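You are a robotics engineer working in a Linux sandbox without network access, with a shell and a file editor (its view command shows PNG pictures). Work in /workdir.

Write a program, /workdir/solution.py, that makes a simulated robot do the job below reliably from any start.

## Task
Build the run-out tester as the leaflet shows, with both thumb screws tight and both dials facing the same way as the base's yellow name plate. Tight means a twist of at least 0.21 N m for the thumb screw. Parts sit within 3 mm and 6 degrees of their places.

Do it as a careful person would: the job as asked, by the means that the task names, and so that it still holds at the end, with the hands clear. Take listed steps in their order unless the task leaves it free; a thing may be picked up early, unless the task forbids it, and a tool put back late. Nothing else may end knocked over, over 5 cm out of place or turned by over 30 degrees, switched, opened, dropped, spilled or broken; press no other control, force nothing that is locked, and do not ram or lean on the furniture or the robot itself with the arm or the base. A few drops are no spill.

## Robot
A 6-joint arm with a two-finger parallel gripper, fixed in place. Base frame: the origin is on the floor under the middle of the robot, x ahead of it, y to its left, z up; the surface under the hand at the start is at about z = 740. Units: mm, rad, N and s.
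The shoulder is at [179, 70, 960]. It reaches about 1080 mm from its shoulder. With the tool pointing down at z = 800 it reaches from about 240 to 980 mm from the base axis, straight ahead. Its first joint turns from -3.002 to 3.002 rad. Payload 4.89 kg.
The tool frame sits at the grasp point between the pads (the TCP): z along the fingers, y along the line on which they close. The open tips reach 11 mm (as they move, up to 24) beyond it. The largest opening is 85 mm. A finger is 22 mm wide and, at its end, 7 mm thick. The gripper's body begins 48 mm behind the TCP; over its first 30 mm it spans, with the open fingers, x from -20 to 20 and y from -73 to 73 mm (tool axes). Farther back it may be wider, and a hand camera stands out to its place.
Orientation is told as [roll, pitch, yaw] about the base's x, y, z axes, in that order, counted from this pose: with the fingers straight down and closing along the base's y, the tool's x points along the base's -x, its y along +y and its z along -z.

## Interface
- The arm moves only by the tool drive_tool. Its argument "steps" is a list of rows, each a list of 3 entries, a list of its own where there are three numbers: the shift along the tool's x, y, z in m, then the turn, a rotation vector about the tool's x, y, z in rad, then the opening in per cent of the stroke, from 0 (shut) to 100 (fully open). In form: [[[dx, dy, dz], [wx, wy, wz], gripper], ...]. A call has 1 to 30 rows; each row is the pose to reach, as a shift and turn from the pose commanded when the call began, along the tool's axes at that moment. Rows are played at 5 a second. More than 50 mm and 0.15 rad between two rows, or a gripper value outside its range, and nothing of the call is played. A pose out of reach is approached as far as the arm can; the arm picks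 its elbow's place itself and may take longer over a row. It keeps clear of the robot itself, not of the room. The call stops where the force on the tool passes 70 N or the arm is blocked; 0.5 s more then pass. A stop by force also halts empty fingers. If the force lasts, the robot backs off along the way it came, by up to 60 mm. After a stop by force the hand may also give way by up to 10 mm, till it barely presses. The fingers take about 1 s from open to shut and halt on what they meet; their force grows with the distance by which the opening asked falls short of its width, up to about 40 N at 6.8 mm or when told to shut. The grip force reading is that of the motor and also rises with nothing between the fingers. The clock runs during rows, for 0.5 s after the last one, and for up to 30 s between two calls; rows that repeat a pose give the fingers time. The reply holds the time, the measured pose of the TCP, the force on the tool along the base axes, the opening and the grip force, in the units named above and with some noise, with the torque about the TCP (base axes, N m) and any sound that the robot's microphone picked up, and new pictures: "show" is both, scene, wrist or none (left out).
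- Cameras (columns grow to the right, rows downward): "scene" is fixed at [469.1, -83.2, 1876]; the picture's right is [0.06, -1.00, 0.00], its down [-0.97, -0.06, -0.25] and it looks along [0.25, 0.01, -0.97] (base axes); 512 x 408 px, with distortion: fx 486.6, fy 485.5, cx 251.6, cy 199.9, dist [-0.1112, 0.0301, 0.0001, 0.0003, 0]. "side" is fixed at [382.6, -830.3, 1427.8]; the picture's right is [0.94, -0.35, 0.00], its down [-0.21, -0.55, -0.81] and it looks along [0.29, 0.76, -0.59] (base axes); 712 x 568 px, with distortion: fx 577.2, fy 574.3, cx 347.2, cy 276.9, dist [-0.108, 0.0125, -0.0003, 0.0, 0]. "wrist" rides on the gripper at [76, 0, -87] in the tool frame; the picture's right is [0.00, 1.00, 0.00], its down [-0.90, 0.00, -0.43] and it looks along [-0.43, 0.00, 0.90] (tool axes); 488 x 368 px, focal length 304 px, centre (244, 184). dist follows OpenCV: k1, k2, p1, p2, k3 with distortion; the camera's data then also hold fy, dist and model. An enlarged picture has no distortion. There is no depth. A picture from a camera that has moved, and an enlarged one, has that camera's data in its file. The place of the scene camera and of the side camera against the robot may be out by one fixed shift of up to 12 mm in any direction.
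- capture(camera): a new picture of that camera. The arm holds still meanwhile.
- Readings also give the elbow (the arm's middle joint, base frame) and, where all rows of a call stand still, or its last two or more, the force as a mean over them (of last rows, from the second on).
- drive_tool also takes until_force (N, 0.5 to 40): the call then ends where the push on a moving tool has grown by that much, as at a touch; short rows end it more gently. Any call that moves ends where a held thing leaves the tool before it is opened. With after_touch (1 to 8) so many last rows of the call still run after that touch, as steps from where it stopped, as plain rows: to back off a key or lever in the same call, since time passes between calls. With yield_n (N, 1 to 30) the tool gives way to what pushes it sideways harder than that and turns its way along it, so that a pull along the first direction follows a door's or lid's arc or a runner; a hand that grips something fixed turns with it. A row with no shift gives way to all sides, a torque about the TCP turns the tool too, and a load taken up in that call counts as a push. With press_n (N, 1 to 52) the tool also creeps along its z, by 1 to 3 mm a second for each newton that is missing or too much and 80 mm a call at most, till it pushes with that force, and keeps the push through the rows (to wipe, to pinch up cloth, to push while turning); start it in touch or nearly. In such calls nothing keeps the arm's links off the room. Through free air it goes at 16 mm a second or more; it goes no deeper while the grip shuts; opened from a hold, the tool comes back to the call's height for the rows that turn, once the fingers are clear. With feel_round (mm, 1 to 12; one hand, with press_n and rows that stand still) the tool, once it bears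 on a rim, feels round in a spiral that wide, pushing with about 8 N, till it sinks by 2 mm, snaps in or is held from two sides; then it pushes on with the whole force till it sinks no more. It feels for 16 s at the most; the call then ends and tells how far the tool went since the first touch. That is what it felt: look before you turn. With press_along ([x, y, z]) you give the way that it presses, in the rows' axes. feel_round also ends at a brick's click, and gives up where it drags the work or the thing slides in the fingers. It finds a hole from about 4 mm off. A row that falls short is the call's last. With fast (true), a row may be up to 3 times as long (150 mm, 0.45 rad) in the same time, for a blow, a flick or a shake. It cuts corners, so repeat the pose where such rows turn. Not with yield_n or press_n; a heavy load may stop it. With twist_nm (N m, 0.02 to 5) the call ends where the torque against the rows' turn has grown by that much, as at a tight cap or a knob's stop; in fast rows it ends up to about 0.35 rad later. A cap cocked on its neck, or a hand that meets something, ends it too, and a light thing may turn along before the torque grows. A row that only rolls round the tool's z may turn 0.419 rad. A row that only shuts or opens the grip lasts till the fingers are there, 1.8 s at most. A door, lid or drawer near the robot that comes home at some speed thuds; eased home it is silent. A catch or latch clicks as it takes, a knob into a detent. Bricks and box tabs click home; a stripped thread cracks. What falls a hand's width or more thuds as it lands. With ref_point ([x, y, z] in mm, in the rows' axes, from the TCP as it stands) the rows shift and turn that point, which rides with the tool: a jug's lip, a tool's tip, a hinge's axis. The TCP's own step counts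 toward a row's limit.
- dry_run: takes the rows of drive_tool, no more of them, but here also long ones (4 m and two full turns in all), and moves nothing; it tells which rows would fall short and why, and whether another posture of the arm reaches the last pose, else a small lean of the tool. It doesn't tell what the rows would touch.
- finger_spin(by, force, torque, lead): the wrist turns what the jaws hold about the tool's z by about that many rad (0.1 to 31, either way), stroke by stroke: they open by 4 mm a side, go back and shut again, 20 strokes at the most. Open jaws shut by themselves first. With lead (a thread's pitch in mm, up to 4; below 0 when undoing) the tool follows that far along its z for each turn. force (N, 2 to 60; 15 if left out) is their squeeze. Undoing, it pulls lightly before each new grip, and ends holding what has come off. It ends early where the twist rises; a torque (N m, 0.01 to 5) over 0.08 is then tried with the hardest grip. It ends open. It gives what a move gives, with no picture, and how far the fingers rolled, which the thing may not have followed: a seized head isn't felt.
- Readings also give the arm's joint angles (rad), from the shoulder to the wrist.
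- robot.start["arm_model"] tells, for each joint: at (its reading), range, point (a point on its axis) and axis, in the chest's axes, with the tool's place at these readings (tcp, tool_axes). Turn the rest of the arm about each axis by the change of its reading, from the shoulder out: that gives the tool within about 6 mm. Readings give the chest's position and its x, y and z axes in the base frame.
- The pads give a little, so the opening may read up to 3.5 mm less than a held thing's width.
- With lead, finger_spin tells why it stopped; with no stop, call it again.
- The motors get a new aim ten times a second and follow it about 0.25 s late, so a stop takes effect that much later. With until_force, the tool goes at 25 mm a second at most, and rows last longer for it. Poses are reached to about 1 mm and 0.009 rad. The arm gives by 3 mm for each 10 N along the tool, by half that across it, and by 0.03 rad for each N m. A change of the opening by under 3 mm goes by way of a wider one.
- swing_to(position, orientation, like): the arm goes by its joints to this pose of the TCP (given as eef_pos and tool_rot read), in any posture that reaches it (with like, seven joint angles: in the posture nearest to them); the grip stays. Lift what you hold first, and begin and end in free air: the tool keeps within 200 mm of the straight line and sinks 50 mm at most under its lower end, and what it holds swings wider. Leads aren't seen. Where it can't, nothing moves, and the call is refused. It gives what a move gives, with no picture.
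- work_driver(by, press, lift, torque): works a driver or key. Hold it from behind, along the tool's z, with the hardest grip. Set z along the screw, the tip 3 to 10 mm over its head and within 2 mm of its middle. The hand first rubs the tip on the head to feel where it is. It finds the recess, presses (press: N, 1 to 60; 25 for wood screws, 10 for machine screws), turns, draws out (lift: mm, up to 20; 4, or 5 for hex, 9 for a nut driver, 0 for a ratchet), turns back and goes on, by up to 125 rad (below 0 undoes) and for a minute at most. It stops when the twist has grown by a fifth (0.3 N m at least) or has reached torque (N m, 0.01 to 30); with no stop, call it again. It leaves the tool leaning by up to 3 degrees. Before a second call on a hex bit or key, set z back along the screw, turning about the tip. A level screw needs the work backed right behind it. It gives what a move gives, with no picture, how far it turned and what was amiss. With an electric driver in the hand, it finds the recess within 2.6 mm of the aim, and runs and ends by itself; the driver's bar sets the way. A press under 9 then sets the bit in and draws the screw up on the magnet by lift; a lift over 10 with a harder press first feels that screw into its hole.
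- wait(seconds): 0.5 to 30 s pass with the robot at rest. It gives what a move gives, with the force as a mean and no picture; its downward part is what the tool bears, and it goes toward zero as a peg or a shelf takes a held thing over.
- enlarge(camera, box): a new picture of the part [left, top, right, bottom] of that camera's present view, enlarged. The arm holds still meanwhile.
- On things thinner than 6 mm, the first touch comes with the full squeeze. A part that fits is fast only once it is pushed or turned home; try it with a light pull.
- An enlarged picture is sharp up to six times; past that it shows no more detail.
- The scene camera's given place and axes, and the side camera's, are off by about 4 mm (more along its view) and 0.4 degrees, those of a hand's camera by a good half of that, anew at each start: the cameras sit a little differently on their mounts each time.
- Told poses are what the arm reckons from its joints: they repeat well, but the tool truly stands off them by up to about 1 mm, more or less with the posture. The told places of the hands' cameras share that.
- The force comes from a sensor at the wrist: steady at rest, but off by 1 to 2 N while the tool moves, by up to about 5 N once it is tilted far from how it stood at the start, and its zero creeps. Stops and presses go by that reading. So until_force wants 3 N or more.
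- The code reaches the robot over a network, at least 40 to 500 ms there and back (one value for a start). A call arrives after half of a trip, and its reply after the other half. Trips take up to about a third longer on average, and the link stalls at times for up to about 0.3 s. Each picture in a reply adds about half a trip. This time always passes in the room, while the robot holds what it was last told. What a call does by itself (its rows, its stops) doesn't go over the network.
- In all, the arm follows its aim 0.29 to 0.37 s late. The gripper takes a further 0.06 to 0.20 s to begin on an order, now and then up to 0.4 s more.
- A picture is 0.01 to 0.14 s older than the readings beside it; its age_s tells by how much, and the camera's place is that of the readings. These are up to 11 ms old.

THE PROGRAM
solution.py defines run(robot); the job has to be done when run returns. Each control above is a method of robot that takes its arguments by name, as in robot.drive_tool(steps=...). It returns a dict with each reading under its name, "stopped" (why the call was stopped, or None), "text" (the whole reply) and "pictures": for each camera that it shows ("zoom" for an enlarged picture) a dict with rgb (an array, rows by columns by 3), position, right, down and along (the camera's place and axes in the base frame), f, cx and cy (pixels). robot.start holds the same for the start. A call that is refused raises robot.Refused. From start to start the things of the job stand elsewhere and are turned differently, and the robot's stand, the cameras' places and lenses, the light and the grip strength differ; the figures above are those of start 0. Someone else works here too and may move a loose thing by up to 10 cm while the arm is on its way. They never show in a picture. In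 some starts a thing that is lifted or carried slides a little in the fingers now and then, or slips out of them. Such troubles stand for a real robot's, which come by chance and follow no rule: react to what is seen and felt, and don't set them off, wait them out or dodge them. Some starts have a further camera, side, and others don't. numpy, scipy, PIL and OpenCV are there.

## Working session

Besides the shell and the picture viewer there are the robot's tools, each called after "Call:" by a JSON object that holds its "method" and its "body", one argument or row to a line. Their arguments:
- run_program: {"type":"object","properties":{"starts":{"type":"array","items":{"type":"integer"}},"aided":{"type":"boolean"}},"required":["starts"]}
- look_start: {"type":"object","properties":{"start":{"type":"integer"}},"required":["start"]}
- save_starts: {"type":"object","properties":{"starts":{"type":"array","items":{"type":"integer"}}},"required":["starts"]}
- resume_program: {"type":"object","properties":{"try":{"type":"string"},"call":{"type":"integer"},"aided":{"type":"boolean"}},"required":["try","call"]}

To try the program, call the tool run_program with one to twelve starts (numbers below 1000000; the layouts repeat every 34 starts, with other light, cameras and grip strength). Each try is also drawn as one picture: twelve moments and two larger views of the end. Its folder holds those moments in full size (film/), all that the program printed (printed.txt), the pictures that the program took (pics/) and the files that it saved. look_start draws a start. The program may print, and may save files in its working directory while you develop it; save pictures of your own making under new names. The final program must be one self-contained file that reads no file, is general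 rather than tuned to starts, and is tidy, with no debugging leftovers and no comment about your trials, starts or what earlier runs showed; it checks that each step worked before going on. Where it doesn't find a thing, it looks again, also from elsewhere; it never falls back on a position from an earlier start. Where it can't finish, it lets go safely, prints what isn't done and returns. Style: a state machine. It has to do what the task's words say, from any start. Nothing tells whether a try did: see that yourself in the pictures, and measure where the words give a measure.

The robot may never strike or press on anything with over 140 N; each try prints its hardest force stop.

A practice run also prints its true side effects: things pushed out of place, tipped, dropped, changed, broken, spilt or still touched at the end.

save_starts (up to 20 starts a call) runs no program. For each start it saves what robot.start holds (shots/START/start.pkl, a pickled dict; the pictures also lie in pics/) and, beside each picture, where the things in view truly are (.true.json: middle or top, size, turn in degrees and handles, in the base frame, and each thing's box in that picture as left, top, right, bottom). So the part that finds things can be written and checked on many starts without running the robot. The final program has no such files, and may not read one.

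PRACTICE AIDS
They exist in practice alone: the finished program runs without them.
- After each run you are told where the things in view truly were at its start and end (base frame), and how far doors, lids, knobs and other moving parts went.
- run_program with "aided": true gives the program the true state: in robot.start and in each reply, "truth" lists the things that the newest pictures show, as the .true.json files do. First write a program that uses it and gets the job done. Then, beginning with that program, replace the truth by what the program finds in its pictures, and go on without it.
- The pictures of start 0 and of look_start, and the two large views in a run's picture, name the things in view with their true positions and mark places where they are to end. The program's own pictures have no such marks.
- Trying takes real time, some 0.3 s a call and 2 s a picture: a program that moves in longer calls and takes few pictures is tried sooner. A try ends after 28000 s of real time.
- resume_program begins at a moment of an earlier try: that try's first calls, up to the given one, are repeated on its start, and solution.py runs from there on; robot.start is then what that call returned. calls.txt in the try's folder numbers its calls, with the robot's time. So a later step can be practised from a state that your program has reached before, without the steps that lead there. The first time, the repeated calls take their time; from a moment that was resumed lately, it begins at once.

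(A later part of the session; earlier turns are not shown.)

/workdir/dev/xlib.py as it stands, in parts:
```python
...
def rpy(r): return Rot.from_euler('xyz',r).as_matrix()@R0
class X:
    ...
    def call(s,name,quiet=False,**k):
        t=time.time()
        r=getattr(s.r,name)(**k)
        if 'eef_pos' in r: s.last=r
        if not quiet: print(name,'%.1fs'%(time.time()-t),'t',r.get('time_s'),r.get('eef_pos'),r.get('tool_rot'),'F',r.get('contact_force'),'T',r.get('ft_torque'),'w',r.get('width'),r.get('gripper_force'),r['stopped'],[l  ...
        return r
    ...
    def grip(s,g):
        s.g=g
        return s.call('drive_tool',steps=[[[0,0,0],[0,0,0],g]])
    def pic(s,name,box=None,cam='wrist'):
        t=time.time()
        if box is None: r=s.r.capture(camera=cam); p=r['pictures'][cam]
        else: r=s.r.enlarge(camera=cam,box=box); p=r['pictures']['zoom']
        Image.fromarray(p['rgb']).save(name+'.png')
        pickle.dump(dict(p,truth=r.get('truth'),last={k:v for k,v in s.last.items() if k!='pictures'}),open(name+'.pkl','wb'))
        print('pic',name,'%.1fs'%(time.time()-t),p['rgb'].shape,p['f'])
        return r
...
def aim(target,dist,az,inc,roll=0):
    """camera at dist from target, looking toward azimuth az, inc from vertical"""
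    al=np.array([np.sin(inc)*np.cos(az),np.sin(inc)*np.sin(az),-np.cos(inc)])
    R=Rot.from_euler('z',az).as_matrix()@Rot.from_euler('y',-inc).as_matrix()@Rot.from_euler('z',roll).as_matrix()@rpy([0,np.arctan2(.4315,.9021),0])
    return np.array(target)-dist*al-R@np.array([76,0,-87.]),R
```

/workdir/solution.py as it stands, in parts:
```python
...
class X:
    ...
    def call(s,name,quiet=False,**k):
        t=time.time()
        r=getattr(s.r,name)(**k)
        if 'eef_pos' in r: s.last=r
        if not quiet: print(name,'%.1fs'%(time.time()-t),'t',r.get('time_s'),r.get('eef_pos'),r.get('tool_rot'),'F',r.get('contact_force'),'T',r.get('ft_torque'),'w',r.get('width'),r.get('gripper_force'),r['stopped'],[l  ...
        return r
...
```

View /tmp/a.png

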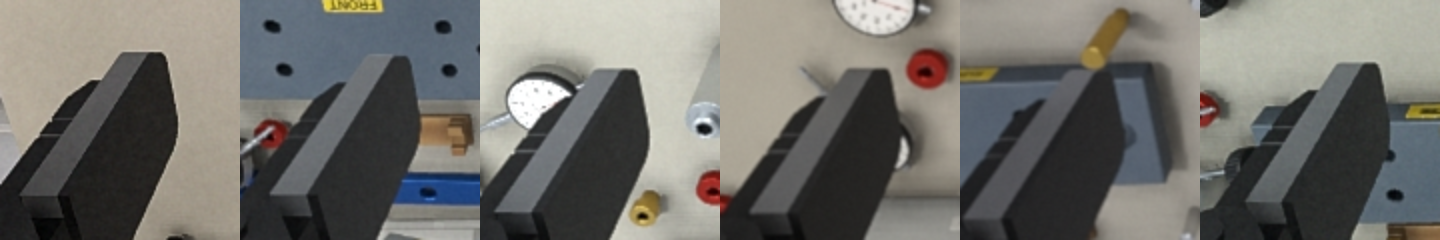

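View /tmp/b.png

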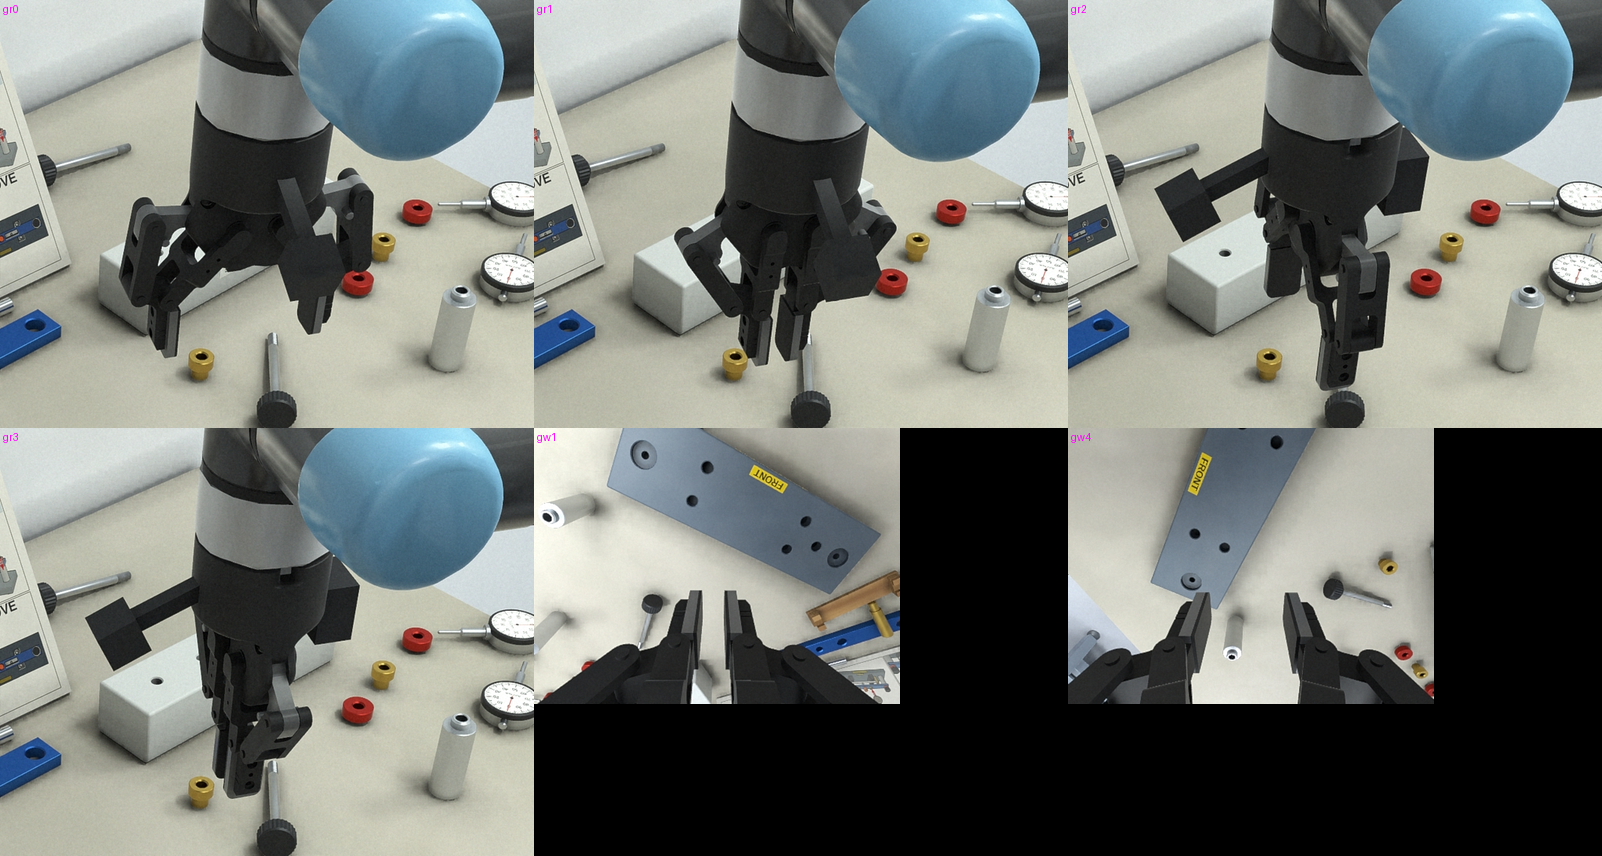

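```bash
mkdir -p /workdir/src && cd /workdir/src && cat > a_head.py <<'E'
"""Builds the run-out tester of the leaflet.

The scene camera maps the table. The hand camera, calibrated on the base, then
measures each part on the table, in the fingers and in its seat by fitting the
edges of its model. Grasps and paths are chosen with a model of arm and hand.
Lengths are in mm, angles in rad, and poses are 4 x 4 matrices.
"""
from dataclasses import dataclass, field
from functools import cached_property
from itertools import product

import cv2
import numpy as np
from scipy.spatial.transform import Rotation

# ---------------------------------------------------------------- geometry

EX, EY, EZ = np.eye(3)
DEG = np.pi / 180


def pose(p=(0, 0, 0), R=np.eye(3)):
    T = np.eye(4)
    T[:3, :3], T[:3, 3] = R, p
    return T


def rot(vector):
    return Rotation.from_rotvec(vector).as_matrix()


def rotvec(R):
    return Rotation.from_matrix(R).as_rotvec()


def turn(vector):
    return pose(R=rot(vector))


def inv(T):
    return pose(-T[:3, :3].T @ T[:3, 3], T[:3, :3].T)


def apply(T, points):
    return np.asarray(points, float) @ T[:3, :3].T + T[:3, 3]


def unit(v):
    return v / np.maximum(np.linalg.norm(v, axis=-1, keepdims=True), 1e-9)


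def norm(v):
    return np.linalg.norm(v, axis=-1)


def heading(angle):
    return np.array([np.cos(angle), np.sin(angle), 0.0])


def azimuth(v):
    return np.arctan2(v[1], v[0])


def angle_between(a, b):
    return np.arctan2(norm(np.cross(a, b)), np.dot(a, b))


def align(a, b):
    """The least rotation that takes direction a to direction b."""
    axis = np.cross(a, b)
    if norm(axis) < 1e-9:
        axis = np.cross(a, EX if abs(a[0]) < 0.9 else EY)
    return rot(unit(axis) * angle_between(a, b))


def turned_about(T, centre, R):
    return pose(centre + R @ (T[:3, 3] - centre), R @ T[:3, :3])


def shifted(T, by):
    return pose(T[:3, 3] + by, T[:3, :3])


def between(A, B, share):
    """The pose at that share of the straight way from A to B."""
    R = A[:3, :3] @ rot(share * rotvec(A[:3, :3].T @ B[:3, :3]))
    return pose(A[:3, 3] + share * (B[:3, 3] - A[:3, 3]), R)


def gap(A, B):
    """Distance and angle from one pose to another."""
    return norm(A[:3, 3] - B[:3, 3]), norm(rotvec(A[:3, :3].T @ B[:3, :3]))


def spaced(a, b, step):
    """Evenly spaced values from a to b, no more than step apart."""
    a, b = np.asarray(a, float), np.asarray(b, float)
    return np.linspace(a, b, int(np.ceil(np.linalg.norm(b - a) / step)) + 1)
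E
cat > b_shapes.py <<'E'


# ---------------------------------------------------------------- shapes
# An edge sample is a row: point, tangent and the normals of its two faces.

def ring(centre, radius, normals, step):
    """Edge samples of a level circle; its normals are given as (outward, up)."""
    count = max(12, int(2 * np.pi * radius / step))
    a = np.arange(count) * 2 * np.pi / count
    out = np.c_[np.cos(a), np.sin(a), 0 * a]
    return np.hstack([centre + radius * out, np.cross(EZ, out)] + [out * r + EZ * z for r, z in normals])


def line(a, b, normals, step):
    a, b = np.asarray(a, float), np.asarray(b, float)
    count = max(2, int(norm(b - a) / step))
    points = a + np.outer((np.arange(count) + 0.5) / count, b - a)
    return np.hstack([points, np.tile(np.concatenate([unit(b - a), *normals]), (count, 1))])


class Turned:
    """A solid of revolution about z; its outline (r, z) runs out, up and in again."""

    def __init__(self, outline, at=np.eye(4), step=1.5):
        self.outline, self.at, self.step = np.array(outline, float), at, step
        r, z = self.outline.T
        top = np.argmax(z) + 1
        self.heights, self.radii = z[:top] + 1e-6 * np.arange(top), r[:top]
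        self.bore = r.min()
        d = unit(np.roll(self.outline, -1, 0) - self.outline)
        self.normals = np.c_[d[:, 1], -d[:, 0]]
        self.creases = np.vstack([ring(z[i] * EZ, r[i], self.normals[[i - 1, i]], step)
                                  for i in range(len(r)) if r[i] > 0 and abs(d[i] @ d[i - 1]) < 0.95])
        self.walls = [(r[i], z[i], z[i + 1]) for i in range(top - 1)
                      if abs(r[i] - r[i + 1]) < 0.01 and z[i + 1] - z[i] > 2.5]

    def edges(self, eye):
        rows, far = [self.creases], np.hypot(eye[0], eye[1])
        for r, low, high in self.walls:
            for side in (-1, 1) if far > r else ():
                rim = r * heading(azimuth(eye) + side * np.arccos(r / far))
                rows.append(line(rim + low * EZ, rim + high * EZ, [unit(eye - rim)] * 2, self.step * 0.7))
        return np.vstack(rows)

    def inside(self, p, grow):
        r, z = np.hypot(p[..., 0], p[..., 1]), p[..., 2]
        reach = np.interp(z, self.heights, self.radii)
        if grow > 0:
            reach = np.max([np.interp(z + d, self.heights, self.radii) for d in (-grow, 0, grow)], 0)
        return ((z > self.heights[0] - grow) & (z < self.heights[-1] + grow) & (r < reach + grow)
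                & ((r > self.bore - grow) | (self.bore == 0)))

    def skin(self, step):
        """Points all over the outside, with their normals."""
        rows = []
        for a, b, n in zip(self.outline, self.outline[1:], self.normals):
            rows += [ring(z * EZ, r, [n], step) for r, z in spaced(a, b, step) if r > 0]
        return np.vstack(rows)[:, [0, 1, 2, 6, 7, 8]]


class Prism:
    """An outline (y, z), counter-clockwise, drawn out along x, with holes (x, y, radius, chamfer) from its top."""

    def __init__(self, length, outline, holes=(), at=np.eye(4), step=3.0):
        self.half, self.outline, self.holes, self.at = length / 2, np.array(outline, float), holes, at
        self.corners = np.c_[np.zeros(len(outline)), self.outline]
        self.following = np.roll(self.corners, -1, 0)
        self.normals = np.cross(unit(self.following - self.corners), EX)
        self.low, self.high = self.outline.min(0), self.outline.max(0)
        upper = self.outline[self.outline[:, 1] > self.low[1]][::-1]
        self.roof = upper[:, 0] + 1e-6 * np.arange(len(upper)), upper[:, 1]
        end, rows = self.half * EX, []
        for i, (a, b) in enumerate(zip(self.corners, self.following)):
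            rows.append(line(a - end, a + end, self.normals[[i - 1, i]], step))
            rows += [line(a + s * end, b + s * end, [self.normals[i], s * EX], step) for s in (-1, 1)]
        for x, y, r, chamfer in holes:
            rows.append(ring([x, y, self.high[1]], r + chamfer, [(0, 1), (0, 1)], 1.5))
            if chamfer:
                rows.append(ring([x, y, self.high[1] - chamfer], r, [(-1, 1), (-1, 1)], 1.5))
        self.creases = np.vstack(rows)

    def edges(self, eye):
        return self.creases

    def inside(self, p, grow):
        x, y, z = np.moveaxis(p, -1, 0)
        within = ((abs(x) < self.half + grow) & (y > self.low[0] - grow) & (y < self.high[0] + grow)
                  & (z > self.low[1] - grow) & (z < np.interp(y, *self.roof) + grow))
        for a, b, r, chamfer in self.holes:
            within &= np.hypot(x - a, y - b) > r + np.clip(z - self.high[1] + chamfer, 0, None) - grow
        return within

    def skin(self, step):
        xs, rows = spaced(-self.half, self.half, step), []
        for a, b, n in zip(self.corners, self.following, self.normals):
            rows += [np.r_[p + x * EX, n] for p in spaced(a, b, step) for x in xs]
        for y, z, s in product(spaced(self.low[0], self.high[0], step), spaced(self.low[1], self.high[1], step), (-1, 1)):
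            rows.append([s * self.half, y, z, s, 0, 0])
        rows = np.array(rows)
        return rows[self.inside(rows[:, :3], 0.01)]


def block(length, width, height, holes=(), at=(0, 0, 0), step=3.0):
    w = width / 2
    return Prism(length, [(-w, 0), (w, 0), (w, height), (-w, height)], holes, pose(at), step)


class Shape:
    """The model of a thing. For a part, z is up as it is built in and the origin is at its foot."""

    def __init__(self, name, colour, solids, marks=None, round=False):
        self.name, self.colour, self.solids, self.marks, self.round = name, colour, solids, marks, round
        skins = [(s.at, s.skin(3.0 if isinstance(s, Turned) else 5.0)) for s in solids]
        self.points = np.vstack([apply(T, k[:, :3]) for T, k in skins])
        self.normals = np.vstack([k[:, 3:] @ T[:3, :3].T for T, k in skins])
        self.low, self.high = self.points.min(0), self.points.max(0)
        self.middle = (self.low + self.high) / 2
        self.radius = norm(self.points - self.middle).max()

    def inside(self, p, grow=-0.25):
        within = np.all((p > self.low - 0.5 - grow) & (p < self.high + 0.5 + grow), -1)
        q = p[within]
        within[within] = np.any([s.inside(apply(inv(s.at), q), grow) for s in self.solids], 0)
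        return within

    def edges(self, eye):
        """Points and tangents of the edges that face an eye, all in the shape's own frame."""
        rows = [] if self.marks is None else [self.marks]
        for s in self.solids:
            e = s.edges(apply(inv(s.at), eye))
            e = (e.reshape(-1, 4, 3) @ s.at[:3, :3].T).reshape(-1, 12)
            e[:, :3] += s.at[:3, 3]
            rows.append(e)
        e = np.vstack(rows)
        sight = unit(eye - e[:, :3])
        facing = np.maximum((sight * e[:, 6:9]).sum(1), (sight * e[:, 9:]).sum(1)) > 0.05
        return e[facing, :3], e[facing, 3:6]


def rod(radius, length, chamfer):
    r, c = radius, chamfer
    return [(0, 0), (r - c, 0), (r, c), (r, length - c), (r - c, length), (0, length)]


BASE_TOP, SOCKET_DEPTH, PIN_DEPTH = 27.0, 6.0, 14.0
DOWEL_HOLES = [(x, y) for x in (-66, 66) for y in (20, -20)]
STOP_X, PILLAR_X, BUSH_X = -97.0, 132.0, 38.0
DIAL_CENTRE = 68.0

BASE = Shape("tester base", "slate", [block(
    320, 100, BASE_TOP, [(x, y, 6.25, 1.0) for x, y in DOWEL_HOLES + [(STOP_X, 0)]]
    + [(x, 0, 13.25, 1.0) for x in (-PILLAR_X, PILLAR_X)], step=6.0)],
    np.vstack([ring([x, 0, BASE_TOP - SOCKET_DEPTH], 4.1, [(0, 1), (0, 1)], 1.5) for x in (-PILLAR_X, PILLAR_X)]))
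BRIDGE = Shape("bridge", "blue", [block(
    296, 30, 12, [(0, 0, 5.25, 1.0)] + [(x, 0, 7.25, 1.0) for x in (-BUSH_X, BUSH_X)]
    + [(x, 0, 7.75, 1.0) for x in (-PILLAR_X, PILLAR_X)], step=5.0)])
VEE = Shape("vee block", "black", [Prism(
    24, [(-31, 0), (31, 0), (31, 34), (10, 34), (0, 24), (-10, 34), (-31, 34)],
    [(0, y, 6.25, 1.0) for y in (-20, 20)], step=2.0)])
DOWEL = Shape("dowel", "steel", [Turned(rod(6, 32, 1.5), step=1.2)], round=True)
BAR = Shape("test bar", "steel", [Turned(rod(6, 176, 1.0), step=1.5)], round=True)
STOP = Shape("end stop", "brass", [Turned(
    [(0, 0), (4.5, 0), (6, 1.5), (6, 14), (8, 14), (8, 57), (7, 58), (0, 58)])], round=True)
PILLAR = Shape("pillar", "steel", [Turned(
    [(4.5, 0), (11.5, 0), (13, 1.5), (13, 65), (7.5, 65), (7.5, 71.5), (6, 73), (5.3, 73), (4.5, 72.2)])], round=True)
COLLAR = Shape("collar", "red", [Turned(
    [(4.5, 0), (6.5, 0), (7.5, 1), (7.5, 3), (13, 3), (13, 12.2), (12.2, 13), (5.8, 13), (4.5, 11.7)])], round=True)
BUSH = Shape("bush", "brass", [Turned(
    [(4.2, 0), (6, 0), (7, 1), (7, 11), (10, 11), (10, 19.3), (9.3, 20), (5.5, 20), (4.2, 18.7)])], round=True)
PIN = Shape("orange pin", "orange", [Turned(
    [(0, 0), (4, 0), (5, 1), (5, 34), (10, 34), (10, 56), (8, 58), (0, 58)])], round=True)
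SCREW = Shape("thumb screw", "black", [Turned(
    [(0, 0), (3, 0), (4, 1), (4, 16), (3.6, 17), (3.6, 95), (8.5, 95), (8.5, 100), (13.5, 100), (14.7, 101.2),
     (14.7, 113.8), (13.5, 115), (0, 115)])], round=True)
DIAL = Shape("dial", "white", [
    Turned([(0, 0), (1.2, 0), (2, 1.5), (2, 20), (4, 20), (4, 40), (6.5, 40), (6.5, 45), (0, 45)]),
    Turned([(0, -9), (24, -9), (24, 4), (25, 4), (25, 9), (0, 9)], pose([0, 0, DIAL_CENTRE], rot(EX * 90 * DEG))),
    Turned([(0, 0), (3.5, 0), (3.5, 8), (0, 8)], pose([0, 0, DIAL_CENTRE + 24]))],
    ring([0, 0, 9], 22.5, [(0, 1), (0, 1)], 1.5) @ np.kron(np.eye(4), rot(EX * 90 * DEG).T) + np.r_[0, 0, DIAL_CENTRE, np.zeros(9)])
E
cat > c_vision.py <<'E'


# ---------------------------------------------------------------- fitting models to pictures

SIGHT_STEPS = np.r_[0.8, 1.6, 2.5, 3.5, np.arange(5, 30, 2.0), np.arange(30, 125, 4.0)]


def sample(image, uv):
    """Values of an image at picture coordinates, whose whole numbers are the pixels' corners."""
    flat = (uv.reshape(-1, 2) - 0.5).astype(np.float32)
    grid = np.pad(flat, ((0, -len(flat) % 512 + 512), (0, 0))).reshape(-1, 512, 2)
    values = cv2.remap(image, grid, None, cv2.INTER_LINEAR, borderMode=cv2.BORDER_REPLICATE)
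    return values.reshape(-1, *image.shape[2:])[:len(flat)].reshape(*uv.shape[:-1], *image.shape[2:])


class View:
    """A pinhole picture, its camera's pose, and the things (shape, pose) that may hide others in it."""

    def __init__(self, rgb, T, f, centre, screens=()):
        self.rgb, self.T, self.f, self.centre = rgb, T, f, np.asarray(centre, float)
        self.size = np.array(rgb.shape[1::-1])
        self.screens = list(screens)

    @property
    def eye(self):
        return self.T[:3, 3]

    def project(self, points):
        c = (points - self.eye) @ self.T[:3, :3]
        depth = np.maximum(c[..., 2], 1e-3)
        return c[..., :2] / depth[..., None] * self.f + self.centre, depth

    def on_level(self, uv, z):
        """The points of height z that are seen at these picture coordinates."""
        xy = (np.asarray(uv, float) - self.centre) / self.f
        rays = np.concatenate([xy, np.ones_like(xy[..., :1])], -1) @ self.T[:3, :3].T
        return self.eye + rays * (z - self.eye[2]) / rays[..., 2:]

    def frames(self, uv, margin=2):
        return np.all((uv > margin) & (uv < self.size - margin), -1)

    @cached_property
    def slopes(self):
        """Gradients of the three colours along u and v, in units of the picture's grain."""
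        image = cv2.GaussianBlur(self.rgb.astype(np.float32), (0, 0), 0.8)
        level = np.sqrt(cv2.blur(image.mean(2), (3, 3)) + 30)[..., None]
        du, dv = (cv2.Scharr(image, -1, *d) / (32 * level) for d in ((1, 0), (0, 1)))
        size = np.sqrt((du[::3, ::3] ** 2).sum(2))
        grain = max(np.median(size[size > 0]) if size.any() else 0, 0.03)
        return du / grain, dv / grain

    def unhidden(self, points, shape, T, screens=()):
        """Which points of a thing the camera can see."""
        seen = self.frames(self.project(points)[0])
        rays = points[:, None] + unit(self.eye - points)[:, None] * SIGHT_STEPS[:, None]
        middle = apply(T, shape.middle)
        sight = unit(self.eye - middle)
        for other, where in [(shape, T), *self.screens, *screens]:
            offset = apply(where, other.middle) - middle
            if norm(np.cross(offset, sight)) < shape.radius + other.radius:
                seen[seen] = ~other.inside(apply(inv(where), rays[seen])).any(1)
        return seen

    def outline(self, shape, T, screens=()):
        """The visible edge samples of a thing: points and their normals in the picture."""
        points, tangents = shape.edges(apply(inv(T), self.eye))
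        points, tangents = apply(T, points), tangents @ T[:3, :3].T
        uv, depth = self.project(points)
        along = (self.project(points + 0.1 * tangents)[0] - uv) * depth[:, None] / (0.1 * self.f)
        keep = self.unhidden(points, shape, T, screens) & (norm(along) > 0.2)
        return points[keep], unit(along[keep])[:, ::-1] * [1, -1]


class Probe:
    """The edges that a picture holds across the outline of a thing."""

    def __init__(self, view, shape, T, reach, screens=()):
        self.view = view
        points, self.normals = view.outline(shape, T, screens)
        self.local = apply(inv(T), points)
        self.uv, depth = view.project(points)
        self.pixel = depth / view.f
        half = int(np.clip(reach / np.median(self.pixel) if len(points) else 0, 4, 60))
        steps = np.arange(-half, half + 1.0)
        at = self.uv[:, None] + steps[:, None] * self.normals[:, None]
        du, dv = (sample(s, at) for s in view.slopes)
        nu, nv = self.normals.T[..., None, None]
        across = norm(du * nu + dv * nv)
        strength = (across - 1.5 * norm(dv * nu - du * nv))[:, 1:-1] * view.frames(at[:, 1:-1])
        a, b, c = across[:, :-2], across[:, 1:-1], across[:, 2:]
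        peaks = np.where((b >= a) & (b > c), np.clip(strength - 2, 0, None), 0)
        best = np.argsort(-peaks, 1)[:, :8]
        offsets = steps[1:-1] + 0.5 * (a - c) / np.minimum(a - 2 * b + c, -1e-6)
        self.offsets = np.take_along_axis(offsets, best, 1)
        peaks = np.take_along_axis(peaks, best, 1)
        self.weights = peaks / (peaks + 3)

    def match(self, T, blur):
        """For each sample: its point, the way across its edge, how far off the edge is, and the trust in that."""
        view, points = self.view, apply(T, self.local)
        uv, depth = view.project(points)
        misses = (self.offsets - ((uv - self.uv) * self.normals).sum(1)[:, None]) * self.pixel[:, None]
        width = np.maximum(blur, 0.7 * self.pixel)
        w = self.weights * np.exp(-0.5 * (misses / width[:, None]) ** 2)
        total = w.sum(1)
        across = np.c_[self.normals, -((uv - view.centre) * self.normals).sum(1) / view.f] @ view.T[:3, :3].T
        return points, across, (w * misses).sum(1) / (total + 1e-9), total / (total + 0.15) / width ** 2

    def support(self, T):
        """For each sample, how well the picture bears it out, from 0 to 1."""
        uv = self.view.project(apply(T, self.local))[0]
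        misses = self.offsets - ((uv - self.uv) * self.normals).sum(1)[:, None]
        width = np.maximum(0.3 / self.pixel, 0.9)[:, None]
        return (np.sqrt(self.weights) * np.exp(-0.5 * (misses / width) ** 2)).max(1, initial=0)


@dataclass
class Fit:
    T: np.ndarray
    score: float
    samples: int


def fit(shape, T, views, shift, tilt, reach=3.0, screens=()):
    """Refines a pose. shift and tilt tell how far it may be off along and about the views' x, y and z."""
    prior = np.diag(np.r_[np.broadcast_to(tilt, 3), np.broadcast_to(shift, 3)] ** -2.0) * 6
    start, first = T, apply(T, shape.middle)
    for blurs in ((reach, reach * 0.7, reach * 0.5, reach * 0.35), (reach * 0.3, reach * 0.2, 0.3), (0.25, 0.2, 0.2)):
        probes = [Probe(v, shape, T, 2.5 * blurs[0], screens) for v in views]
        for blur in np.repeat(blurs, 2):
            middle = apply(T, shape.middle)
            points, across, misses, trust = map(np.concatenate, zip(*(p.match(T, max(blur, 0.2)) for p in probes)))
            J = np.c_[np.cross(points - middle, across), across]
            drift = np.r_[rotvec(T[:3, :3] @ start[:3, :3].T), middle - first]
            H = J.T @ (J * trust[:, None]) + prior
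            if shape.round:
                H[:3, :3] += 1e6 * np.outer(T[:3, 2], T[:3, 2])
            step = np.linalg.solve(H, J.T @ (trust * misses) - prior @ drift)
            T = shifted(turned_about(T, middle, rot(step[:3])), step[3:])
    support = np.concatenate([p.support(T) for p in probes])
    return Fit(T, support.sum() / (len(support) + 5), len(support))
E
cat > ../dev/build.py <<'E'
"""usage: build.py [extra.py ...]  -> solution.py (src/*.py + extras)"""
import glob,sys
src=''.join(open(f).read() for f in sorted(glob.glob('/workdir/src/*.py')))
open('/workdir/dev/lib.py','w').write(src)
if len(sys.argv)>1:
    open('/workdir/solution.py','w').write(src+''.join('\n\n'+open(f).read() for f in sys.argv[1:] if f!='final'))
E
cat > ../dev/util.py <<'E'
import pickle,glob,json,os,sys,time
sys.path.insert(0,'/workdir/dev')
from lib import *
np.set_printoptions(precision=2,suppress=True,linewidth=160)
def load(f,E=np.eye(4)):
    c=pickle.load(open(f,'rb'))
    R=Rotation.from_matrix(np.c_[c['right'],c['down'],c['along']]).as_matrix()
    v=View(c['rgb'],pose(c['position'],R)@E,c['f'],(c['cx'],c['cy'])); v.raw=c; return v
def overlay(v,items,scale=2,crop=True,label='',pad=15):
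    im=cv2.resize(v.rgb,None,fx=scale,fy=scale,interpolation=cv2.INTER_CUBIC); al=[]
    for shape,T in items:
        p=Probe(v,shape,T,1); s=p.support(T); al.append(p.uv)
        for (u,w),k in zip(p.uv*scale,s): cv2.circle(im,(int(u*8-4),int(w*8-4)),8,(0,255,0) if k>.4 else (255,0,255),-1,cv2.LINE_AA,3)
    al=np.vstack(al)
    if crop and len(al):
        lo=np.maximum((al.min(0)-pad)*scale,0).astype(int); hi=((al.max(0)+pad)*scale).astype(int); im=im[lo[1]:hi[1],lo[0]:hi[0]].copy()
    cv2.putText(im,label,(3,12),0,.45,(255,255,0),1); return im
def sheet(ims,out,width=1500):
    rows=[[]];x=0
    for m in ims:
        if x+m.shape[1]>width and rows[-1]: rows.append([]);x=0
        rows[-1].append(m);x+=m.shape[1]+2
    W=np.zeros((sum(max(m.shape[0] for m in r)+2 for r in rows),max(sum(m.shape[1]+2 for m in r) for r in rows),3),np.uint8);y=0
    for r in rows:
        x=0
        for m in r: W[y:y+m.shape[0],x:x+m.shape[1]]=m;x+=m.shape[1]+2
        y+=max(m.shape[0] for m in r)+2
    cv2.imwrite(out,W[...,::-1])
E
cd /workdir; python3 dev/build.py; cat > dev/t1.py <<'E'
from util import *
d='runs/006_start2/'
ims=[]
def go(shape,T,names,tilt=0.02,reach=4):
    for n in names:
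        v=load(d+n+'.pkl'); t=time.time()
        f=fit(shape,T,[v],8,tilt,reach); f=fit(shape,f.T,[v],8,tilt,1.5)
        print(n,f.T[:3,3],f.T[:3,2],round(f.score,2),f.samples,round(time.time()-t,2))
        ims.append(overlay(v,[(shape,f.T)],1.5,label=n))
go(PIN,pose([627,181,740]),['or_s'])
go(VEE,pose([702,394,740]),['vee_s','vee_t'])
go(DOWEL,pose([736,281,740]),['dw_s'])
go(PILLAR,pose([632,-397,740]),['pil_s','pil_t'])
go(COLLAR,pose([741,-417,740]),['col_s','col_t'])
go(BUSH,pose([746,-235,740]),['bu_t','scr_s'])
go(BRIDGE,pose([868,-35,740],rot(EZ*-90*DEG)),['br_z','br_e'])
go(BASE,pose([600,-55,740],rot(EZ*-142*DEG)),['base_e','base_h'])
sheet(ims,'/tmp/a.png')
E
python3 dev/t1.py
```

```text
or_s [620.62 183.02 739.64] [-0.01 -0.01  1.  ] 0.75 183 0.06
vee_s [704.5  391.43 741.1 ] [ 0.   -0.01  1.  ] 0.83 215 0.06
vee_t [703.65 391.19 737.23] [-0.  0.  1.] 0.62 240 0.06
dw_s [737.59 279.57 740.94] [ 0.01 -0.    1.  ] 0.69 126 0.05
pil_s [ 629.95 -399.31  740.77] [-0.   -0.02  1.  ] 0.73 276 0.06
pil_t [ 631.66 -399.7   738.93] [-0.01 -0.01  1.  ] 0.79 171 0.05
col_s [ 743.38 -419.13  740.73] [-0. -0.  1.] 0.75 173 0.03
col_t [ 741.38 -420.48  739.23] [-0.01  0.    1.  ] 0.71 189 0.03
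bu_t [ 746.93 -238.01  739.71] [-0.  0.  1.] 0.81 119 0.03
scr_s [ 747.68 -237.07  741.57] [0.01 0.   1.  ] 0.61 161 0.03
br_z [870.6  -37.54 739.67] [-0.03 -0.    1.  ] 0.61 255 0.03
br_e [871.96 -37.55 736.71] [-0.01  0.01  1.  ] 0.61 112 0.03
base_e [599.1  -56.86 741.24] [-0.  0.  1.] 0.82 134 0.03
base_h [601.15 -57.24 740.07] [ 0. -0.  1.] 0.72 272 0.04
```

View /tmp/a.png

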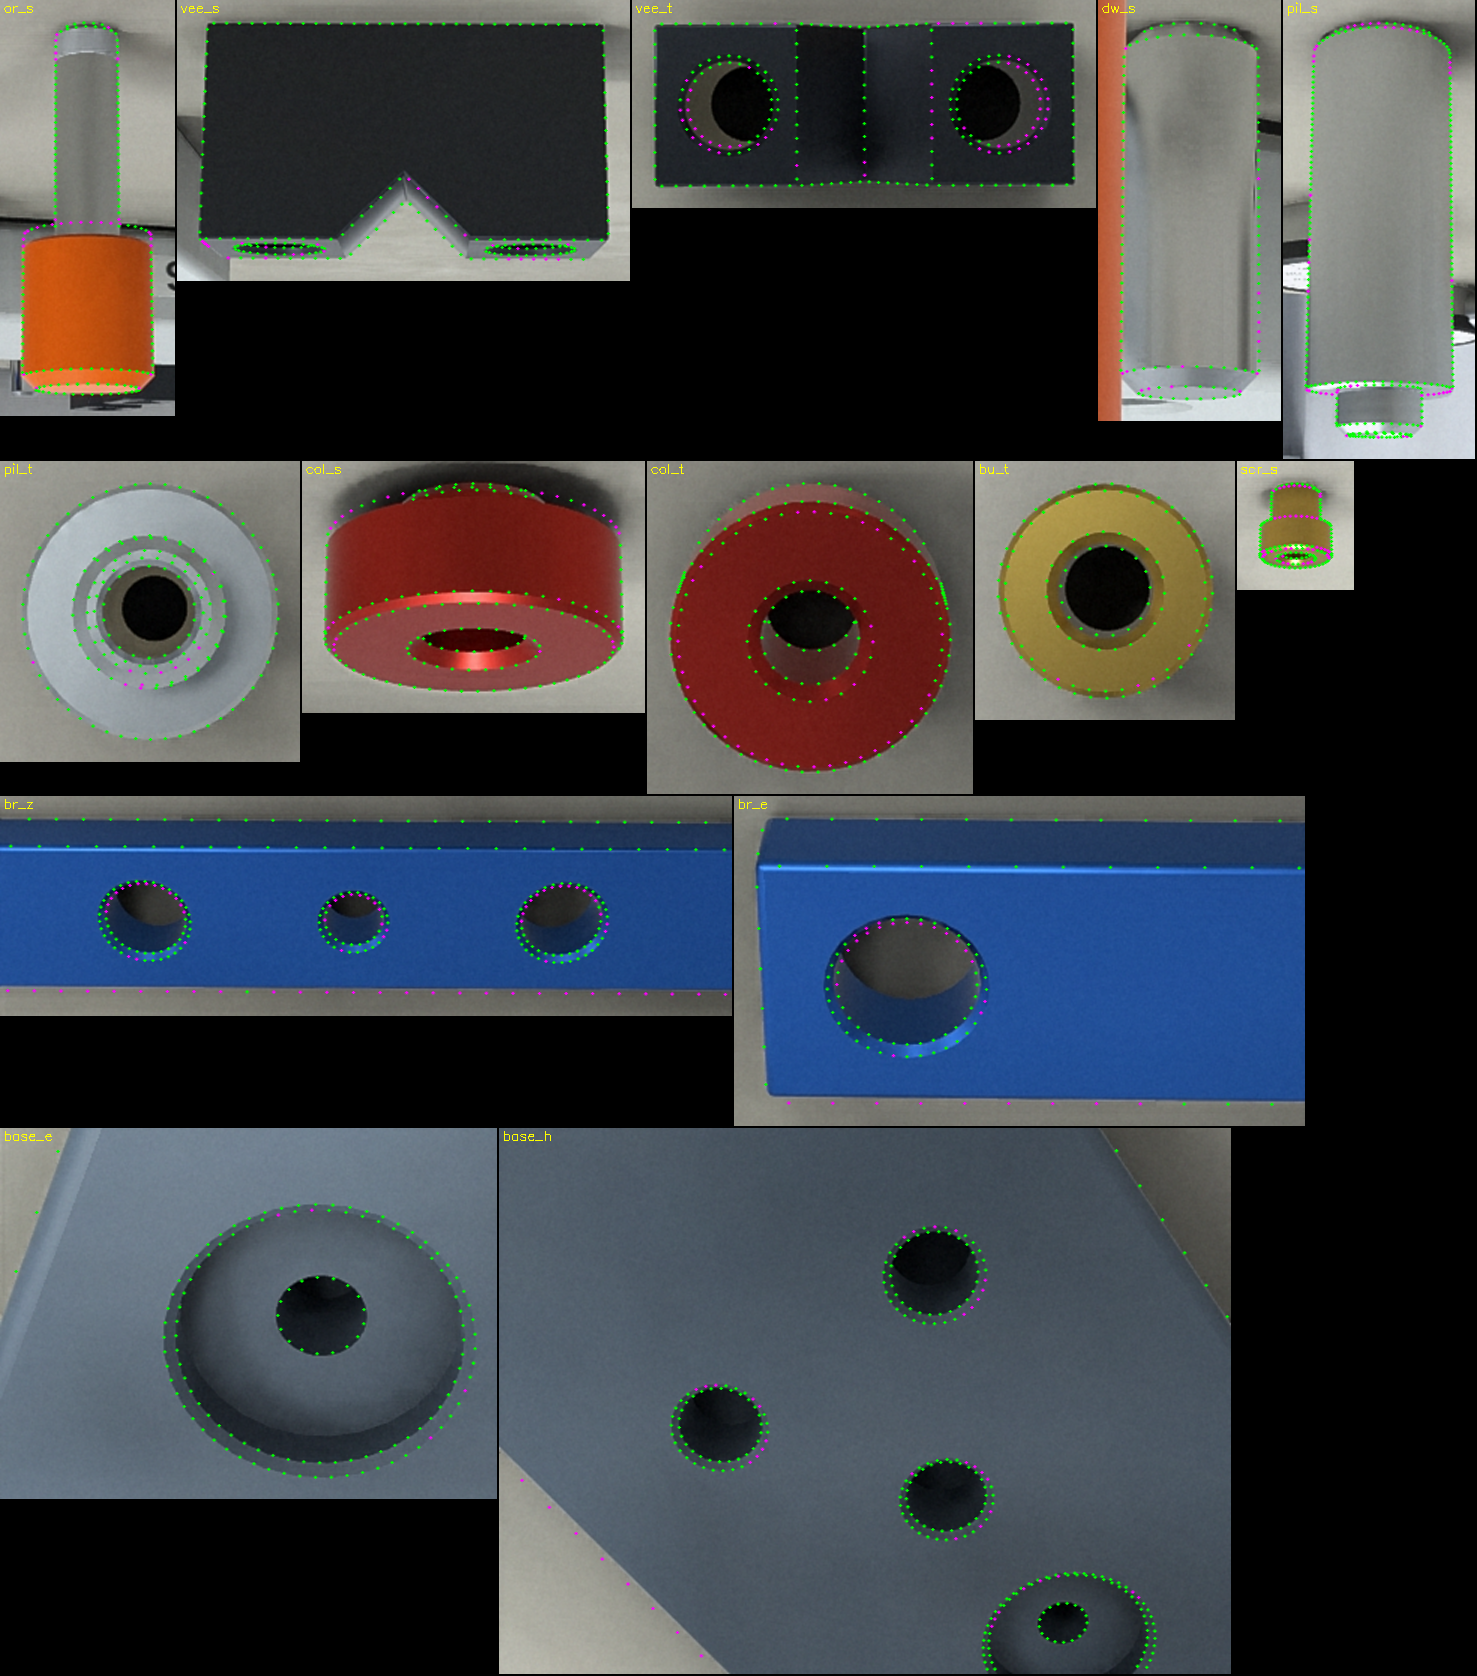

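```bash
cd /workdir; cat dev/xlib.py > solution.py; cat >> solution.py <<'E'
import io,contextlib
def run(robot):
    x=X(robot)
    b=robot.start['truth'][0]; c=np.array(b['centre'][:2])
    with open('log.txt','w') as f, contextlib.redirect_stdout(f):
        p,R=x.pose()
        goal=[p,R]
        def go(p,R,hold=0,step=45,**k):
            d=goal[1].T@(np.array(p)-goal[0]); w=Rot.from_matrix(goal[1].T@R).as_rotvec()
            n=int(max(1,np.ceil(np.linalg.norm(d)/step),np.ceil(np.linalg.norm(w)/.14)))
            r=x.call('drive_tool',True,steps=[[list(d*min(i,n)/n/1000),list(w*min(i,n)/n),x.g] for i in range(1,n+1+hold)],**k)
            goal[:]=np.array(p,float),R
            err('go %.1f'%np.linalg.norm(d)); return r
        def err(n):
            p,R=x.pose(); print(n,x.last['time_s'],np.round(p-goal[0],2),np.round(1000*Rot.from_matrix(R@goal[1].T).as_rotvec(),1),x.last['contact_force'])
        def settle(k=3):
            for i in range(k): x.call('wait',True,seconds=.5); err('   wait')
        go([*c,900],rpy([0,0,0])); settle(5)
        for d in ([.3,0,0],[0,.5,0],[-1,0,0],[0,0,-3],[0,10,0],[0,0,-20]):
            go(goal[0]+d,goal[1]); settle(2)
        i=0
        for z,yaw,zoom in ((870,0,1.5),(870,1.5,1.5),(870,-1.5,1.5),(1000,-1.5,2),(1000,0,2),(1000,1.5,2)):
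            go([*c,z],rpy([0,0,yaw]),hold=2); settle(2)
            u,v=244,184+(0 if z<900 else 304*np.tan(np.radians(25.5)-np.arctan(76/320)))
            x.pic('cal%d'%i,[u-244/zoom,v-184/zoom,u+244/zoom,v+184/zoom]); i+=1
        for az,inc,roll in ((0,65,0),(0,0,0),(1.2,55,0),(-1.2,55,0)):
            p,R=aim([*c,767],230,az,np.radians(inc)); go([*c,950],R); go(p,R,hold=2); settle(2)
            x.pic('cal%d'%i,[244-244/1.5,184-184/1.5,244+244/1.5,184+184/1.5]); i+=1
        go([480,-300,950],rpy([0,0,0]))
        r=go([480,-300,950],rpy([0,0,0]),hold=4,show='wrist'); pickle.dump(r,open('shown.pkl','wb'))
        for g in (100,70,45,30,15,5):
            x.grip(g); settle(1); print(x.last['width']); z=3 if g<50 else 1.5; x.pic('pad%d'%g,[244-244/z,min(250,368-184/z)-184/z,244+244/z,min(250,368-184/z)+184/z])
        x.pic('whole',[0,0,488,368]); x.pic('cap')
E
```

```text
(no output)
```

Call:
{"method": "run_program", "body": {
  "starts": [2,4],
  "aided": true
}}

```text
start 2: the program ran to its end; ended at 119 s after 90 calls; force stops 0; side effects: none; picture: runs/007_start2/film.png
truly, at the start (base frame, mm): tester base middle [600.0, -55.0, 753.0], turned -142.0 degrees; steel dowel middle [736.0, 281.0, 756.0], turned 126.0 degrees; steel dowel middle [848.0, 133.0, 756.0], turned -105.0 degrees; steel dowel middle [733.0, 187.0, 756.0], turned -168.0 degrees; steel dowel middle [931.0, 253.0, 756.0], turned 112.0 degrees; brass end stop middle [841.0, 65.0, 755.0], turned 121.0 degrees; vee block middle [944.0, 297.0, 757.0], turned 87.0 degrees; vee block middle [702.0, 394.0, 757.0], turned 1.0 degrees; test bar middle [914.0, -87.0, 746.0], turned 86.0 degrees; bridge pillar middle [507.0, -240.0, 776.0], turned 147.0 degrees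; bridge pillar middle [632.0, -397.0, 776.0], turned -103.0 degrees; tester bridge middle [868.0, -35.0, 746.0], turned -90.0 degrees; clamp collar middle [776.0, -539.0, 746.0], turned -77.0 degrees; clamp collar middle [741.0, -417.0, 746.0], turned -32.0 degrees; brass stem bush middle [757.0, -469.0, 750.0], turned 59.0 degrees; brass stem bush middle [746.0, -235.0, 750.0], turned -116.0 degrees
truly, at the end (base frame, mm): tester base middle [600.0, -55.0, 753.0], turned -142.0 degrees; steel dowel middle [736.0, 281.0, 756.0], turned 126.0 degrees; steel dowel middle [848.0, 133.0, 756.0], turned -105.0 degrees; steel dowel middle [733.0, 187.0, 756.0], turned -168.0 degrees; steel dowel middle [931.0, 253.0, 756.0], turned 112.0 degrees; brass end stop middle [841.0, 65.0, 755.0], turned 121.0 degrees; vee block middle [944.0, 297.0, 757.0], turned 87.0 degrees; vee block middle [702.0, 394.0, 757.0], turned 1.0 degrees; test bar middle [914.0, -87.0, 746.0], turned 86.0 degrees; bridge pillar middle [507.0, -240.0, 776.0], turned 147.0 degrees; bridge pillar middle [632.0, -397.0, 776.0], turned -103.0 degrees; tester bridge middle [868.0, -35.0, 746.0], turned -90.0 degrees; clamp collar middle [776.0, -539.0, 746.0], turned -77.0 degrees; clamp collar middle [741.0, -417.0, 746.0], turned -32.0 degrees; brass stem bush middle [757.0, -469.0, 750.0], turned 59.0 degrees; brass stem bush middle [746.0, -235.0, 750.0], turned -116.0 degrees

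start 4: the program ran to its end; ended at 116 s after 90 calls; force stops 0; side effects: none; picture: runs/007_start4/film.png
truly, at the start (base frame, mm): tester base middle [636.0, -99.0, 753.0], turned -88.0 degrees; steel dowel middle [838.0, 229.0, 756.0], turned 102.0 degrees; steel dowel middle [519.0, 106.0, 756.0], turned 13.0 degrees; steel dowel middle [736.0, 73.0, 756.0], turned 98.0 degrees; steel dowel middle [619.0, 148.0, 756.0], turned -145.0 degrees; brass end stop middle [544.0, 42.0, 769.0], turned 58.0 degrees; vee block middle [497.0, 201.0, 757.0], turned 127.0 degrees; vee block middle [618.0, 202.0, 757.0], turned -132.0 degrees; test bar middle [793.0, -73.0, 758.0], turned 87.0 degrees; bridge pillar middle [497.0, -80.0, 776.0], turned -172.0 degrees; bridge pillar middle [703.0, -327.0, 776.0], turned 96.0 degrees; tester bridge middle [807.0, -81.0, 746.0], turned -91.0 degrees; clamp collar middle [617.0, -506.0, 746.0], turned -68.0 degrees; clamp collar middle [736.0, -235.0, 746.0], turned 112.0 degrees; brass stem bush middle [641.0, -337.0, 750.0], turned 131.0 degrees; brass stem bush middle [432.0, -131.0, 750.0], turned 40.0 degrees
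truly, at the end (base frame, mm): tester base middle [636.0, -99.0, 753.0], turned -88.0 degrees; steel dowel middle [838.0, 229.0, 756.0], turned 102.0 degrees; steel dowel middle [519.0, 106.0, 756.0], turned 13.0 degrees; steel dowel middle [736.0, 73.0, 756.0], turned 98.0 degrees; steel dowel middle [619.0, 148.0, 756.0], turned -145.0 degrees; brass end stop middle [544.0, 42.0, 769.0], turned 58.0 degrees; vee block middle [497.0, 201.0, 757.0], turned 127.0 degrees; vee block middle [618.0, 202.0, 757.0], turned -132.0 degrees; test bar middle [793.0, -73.0, 758.0], turned 87.0 degrees; bridge pillar middle [497.0, -80.0, 776.0], turned -172.0 degrees; bridge pillar middle [703.0, -327.0, 776.0], turned 96.0 degrees; tester bridge middle [807.0, -81.0, 746.0], turned -91.0 degrees; clamp collar middle [617.0, -506.0, 746.0], turned -68.0 degrees; clamp collar middle [736.0, -235.0, 746.0], turned 112.0 degrees; brass stem bush middle [641.0, -337.0, 750.0], turned 131.0 degrees; brass stem bush middle [432.0, -131.0, 750.0], turned 40.0 degrees
```

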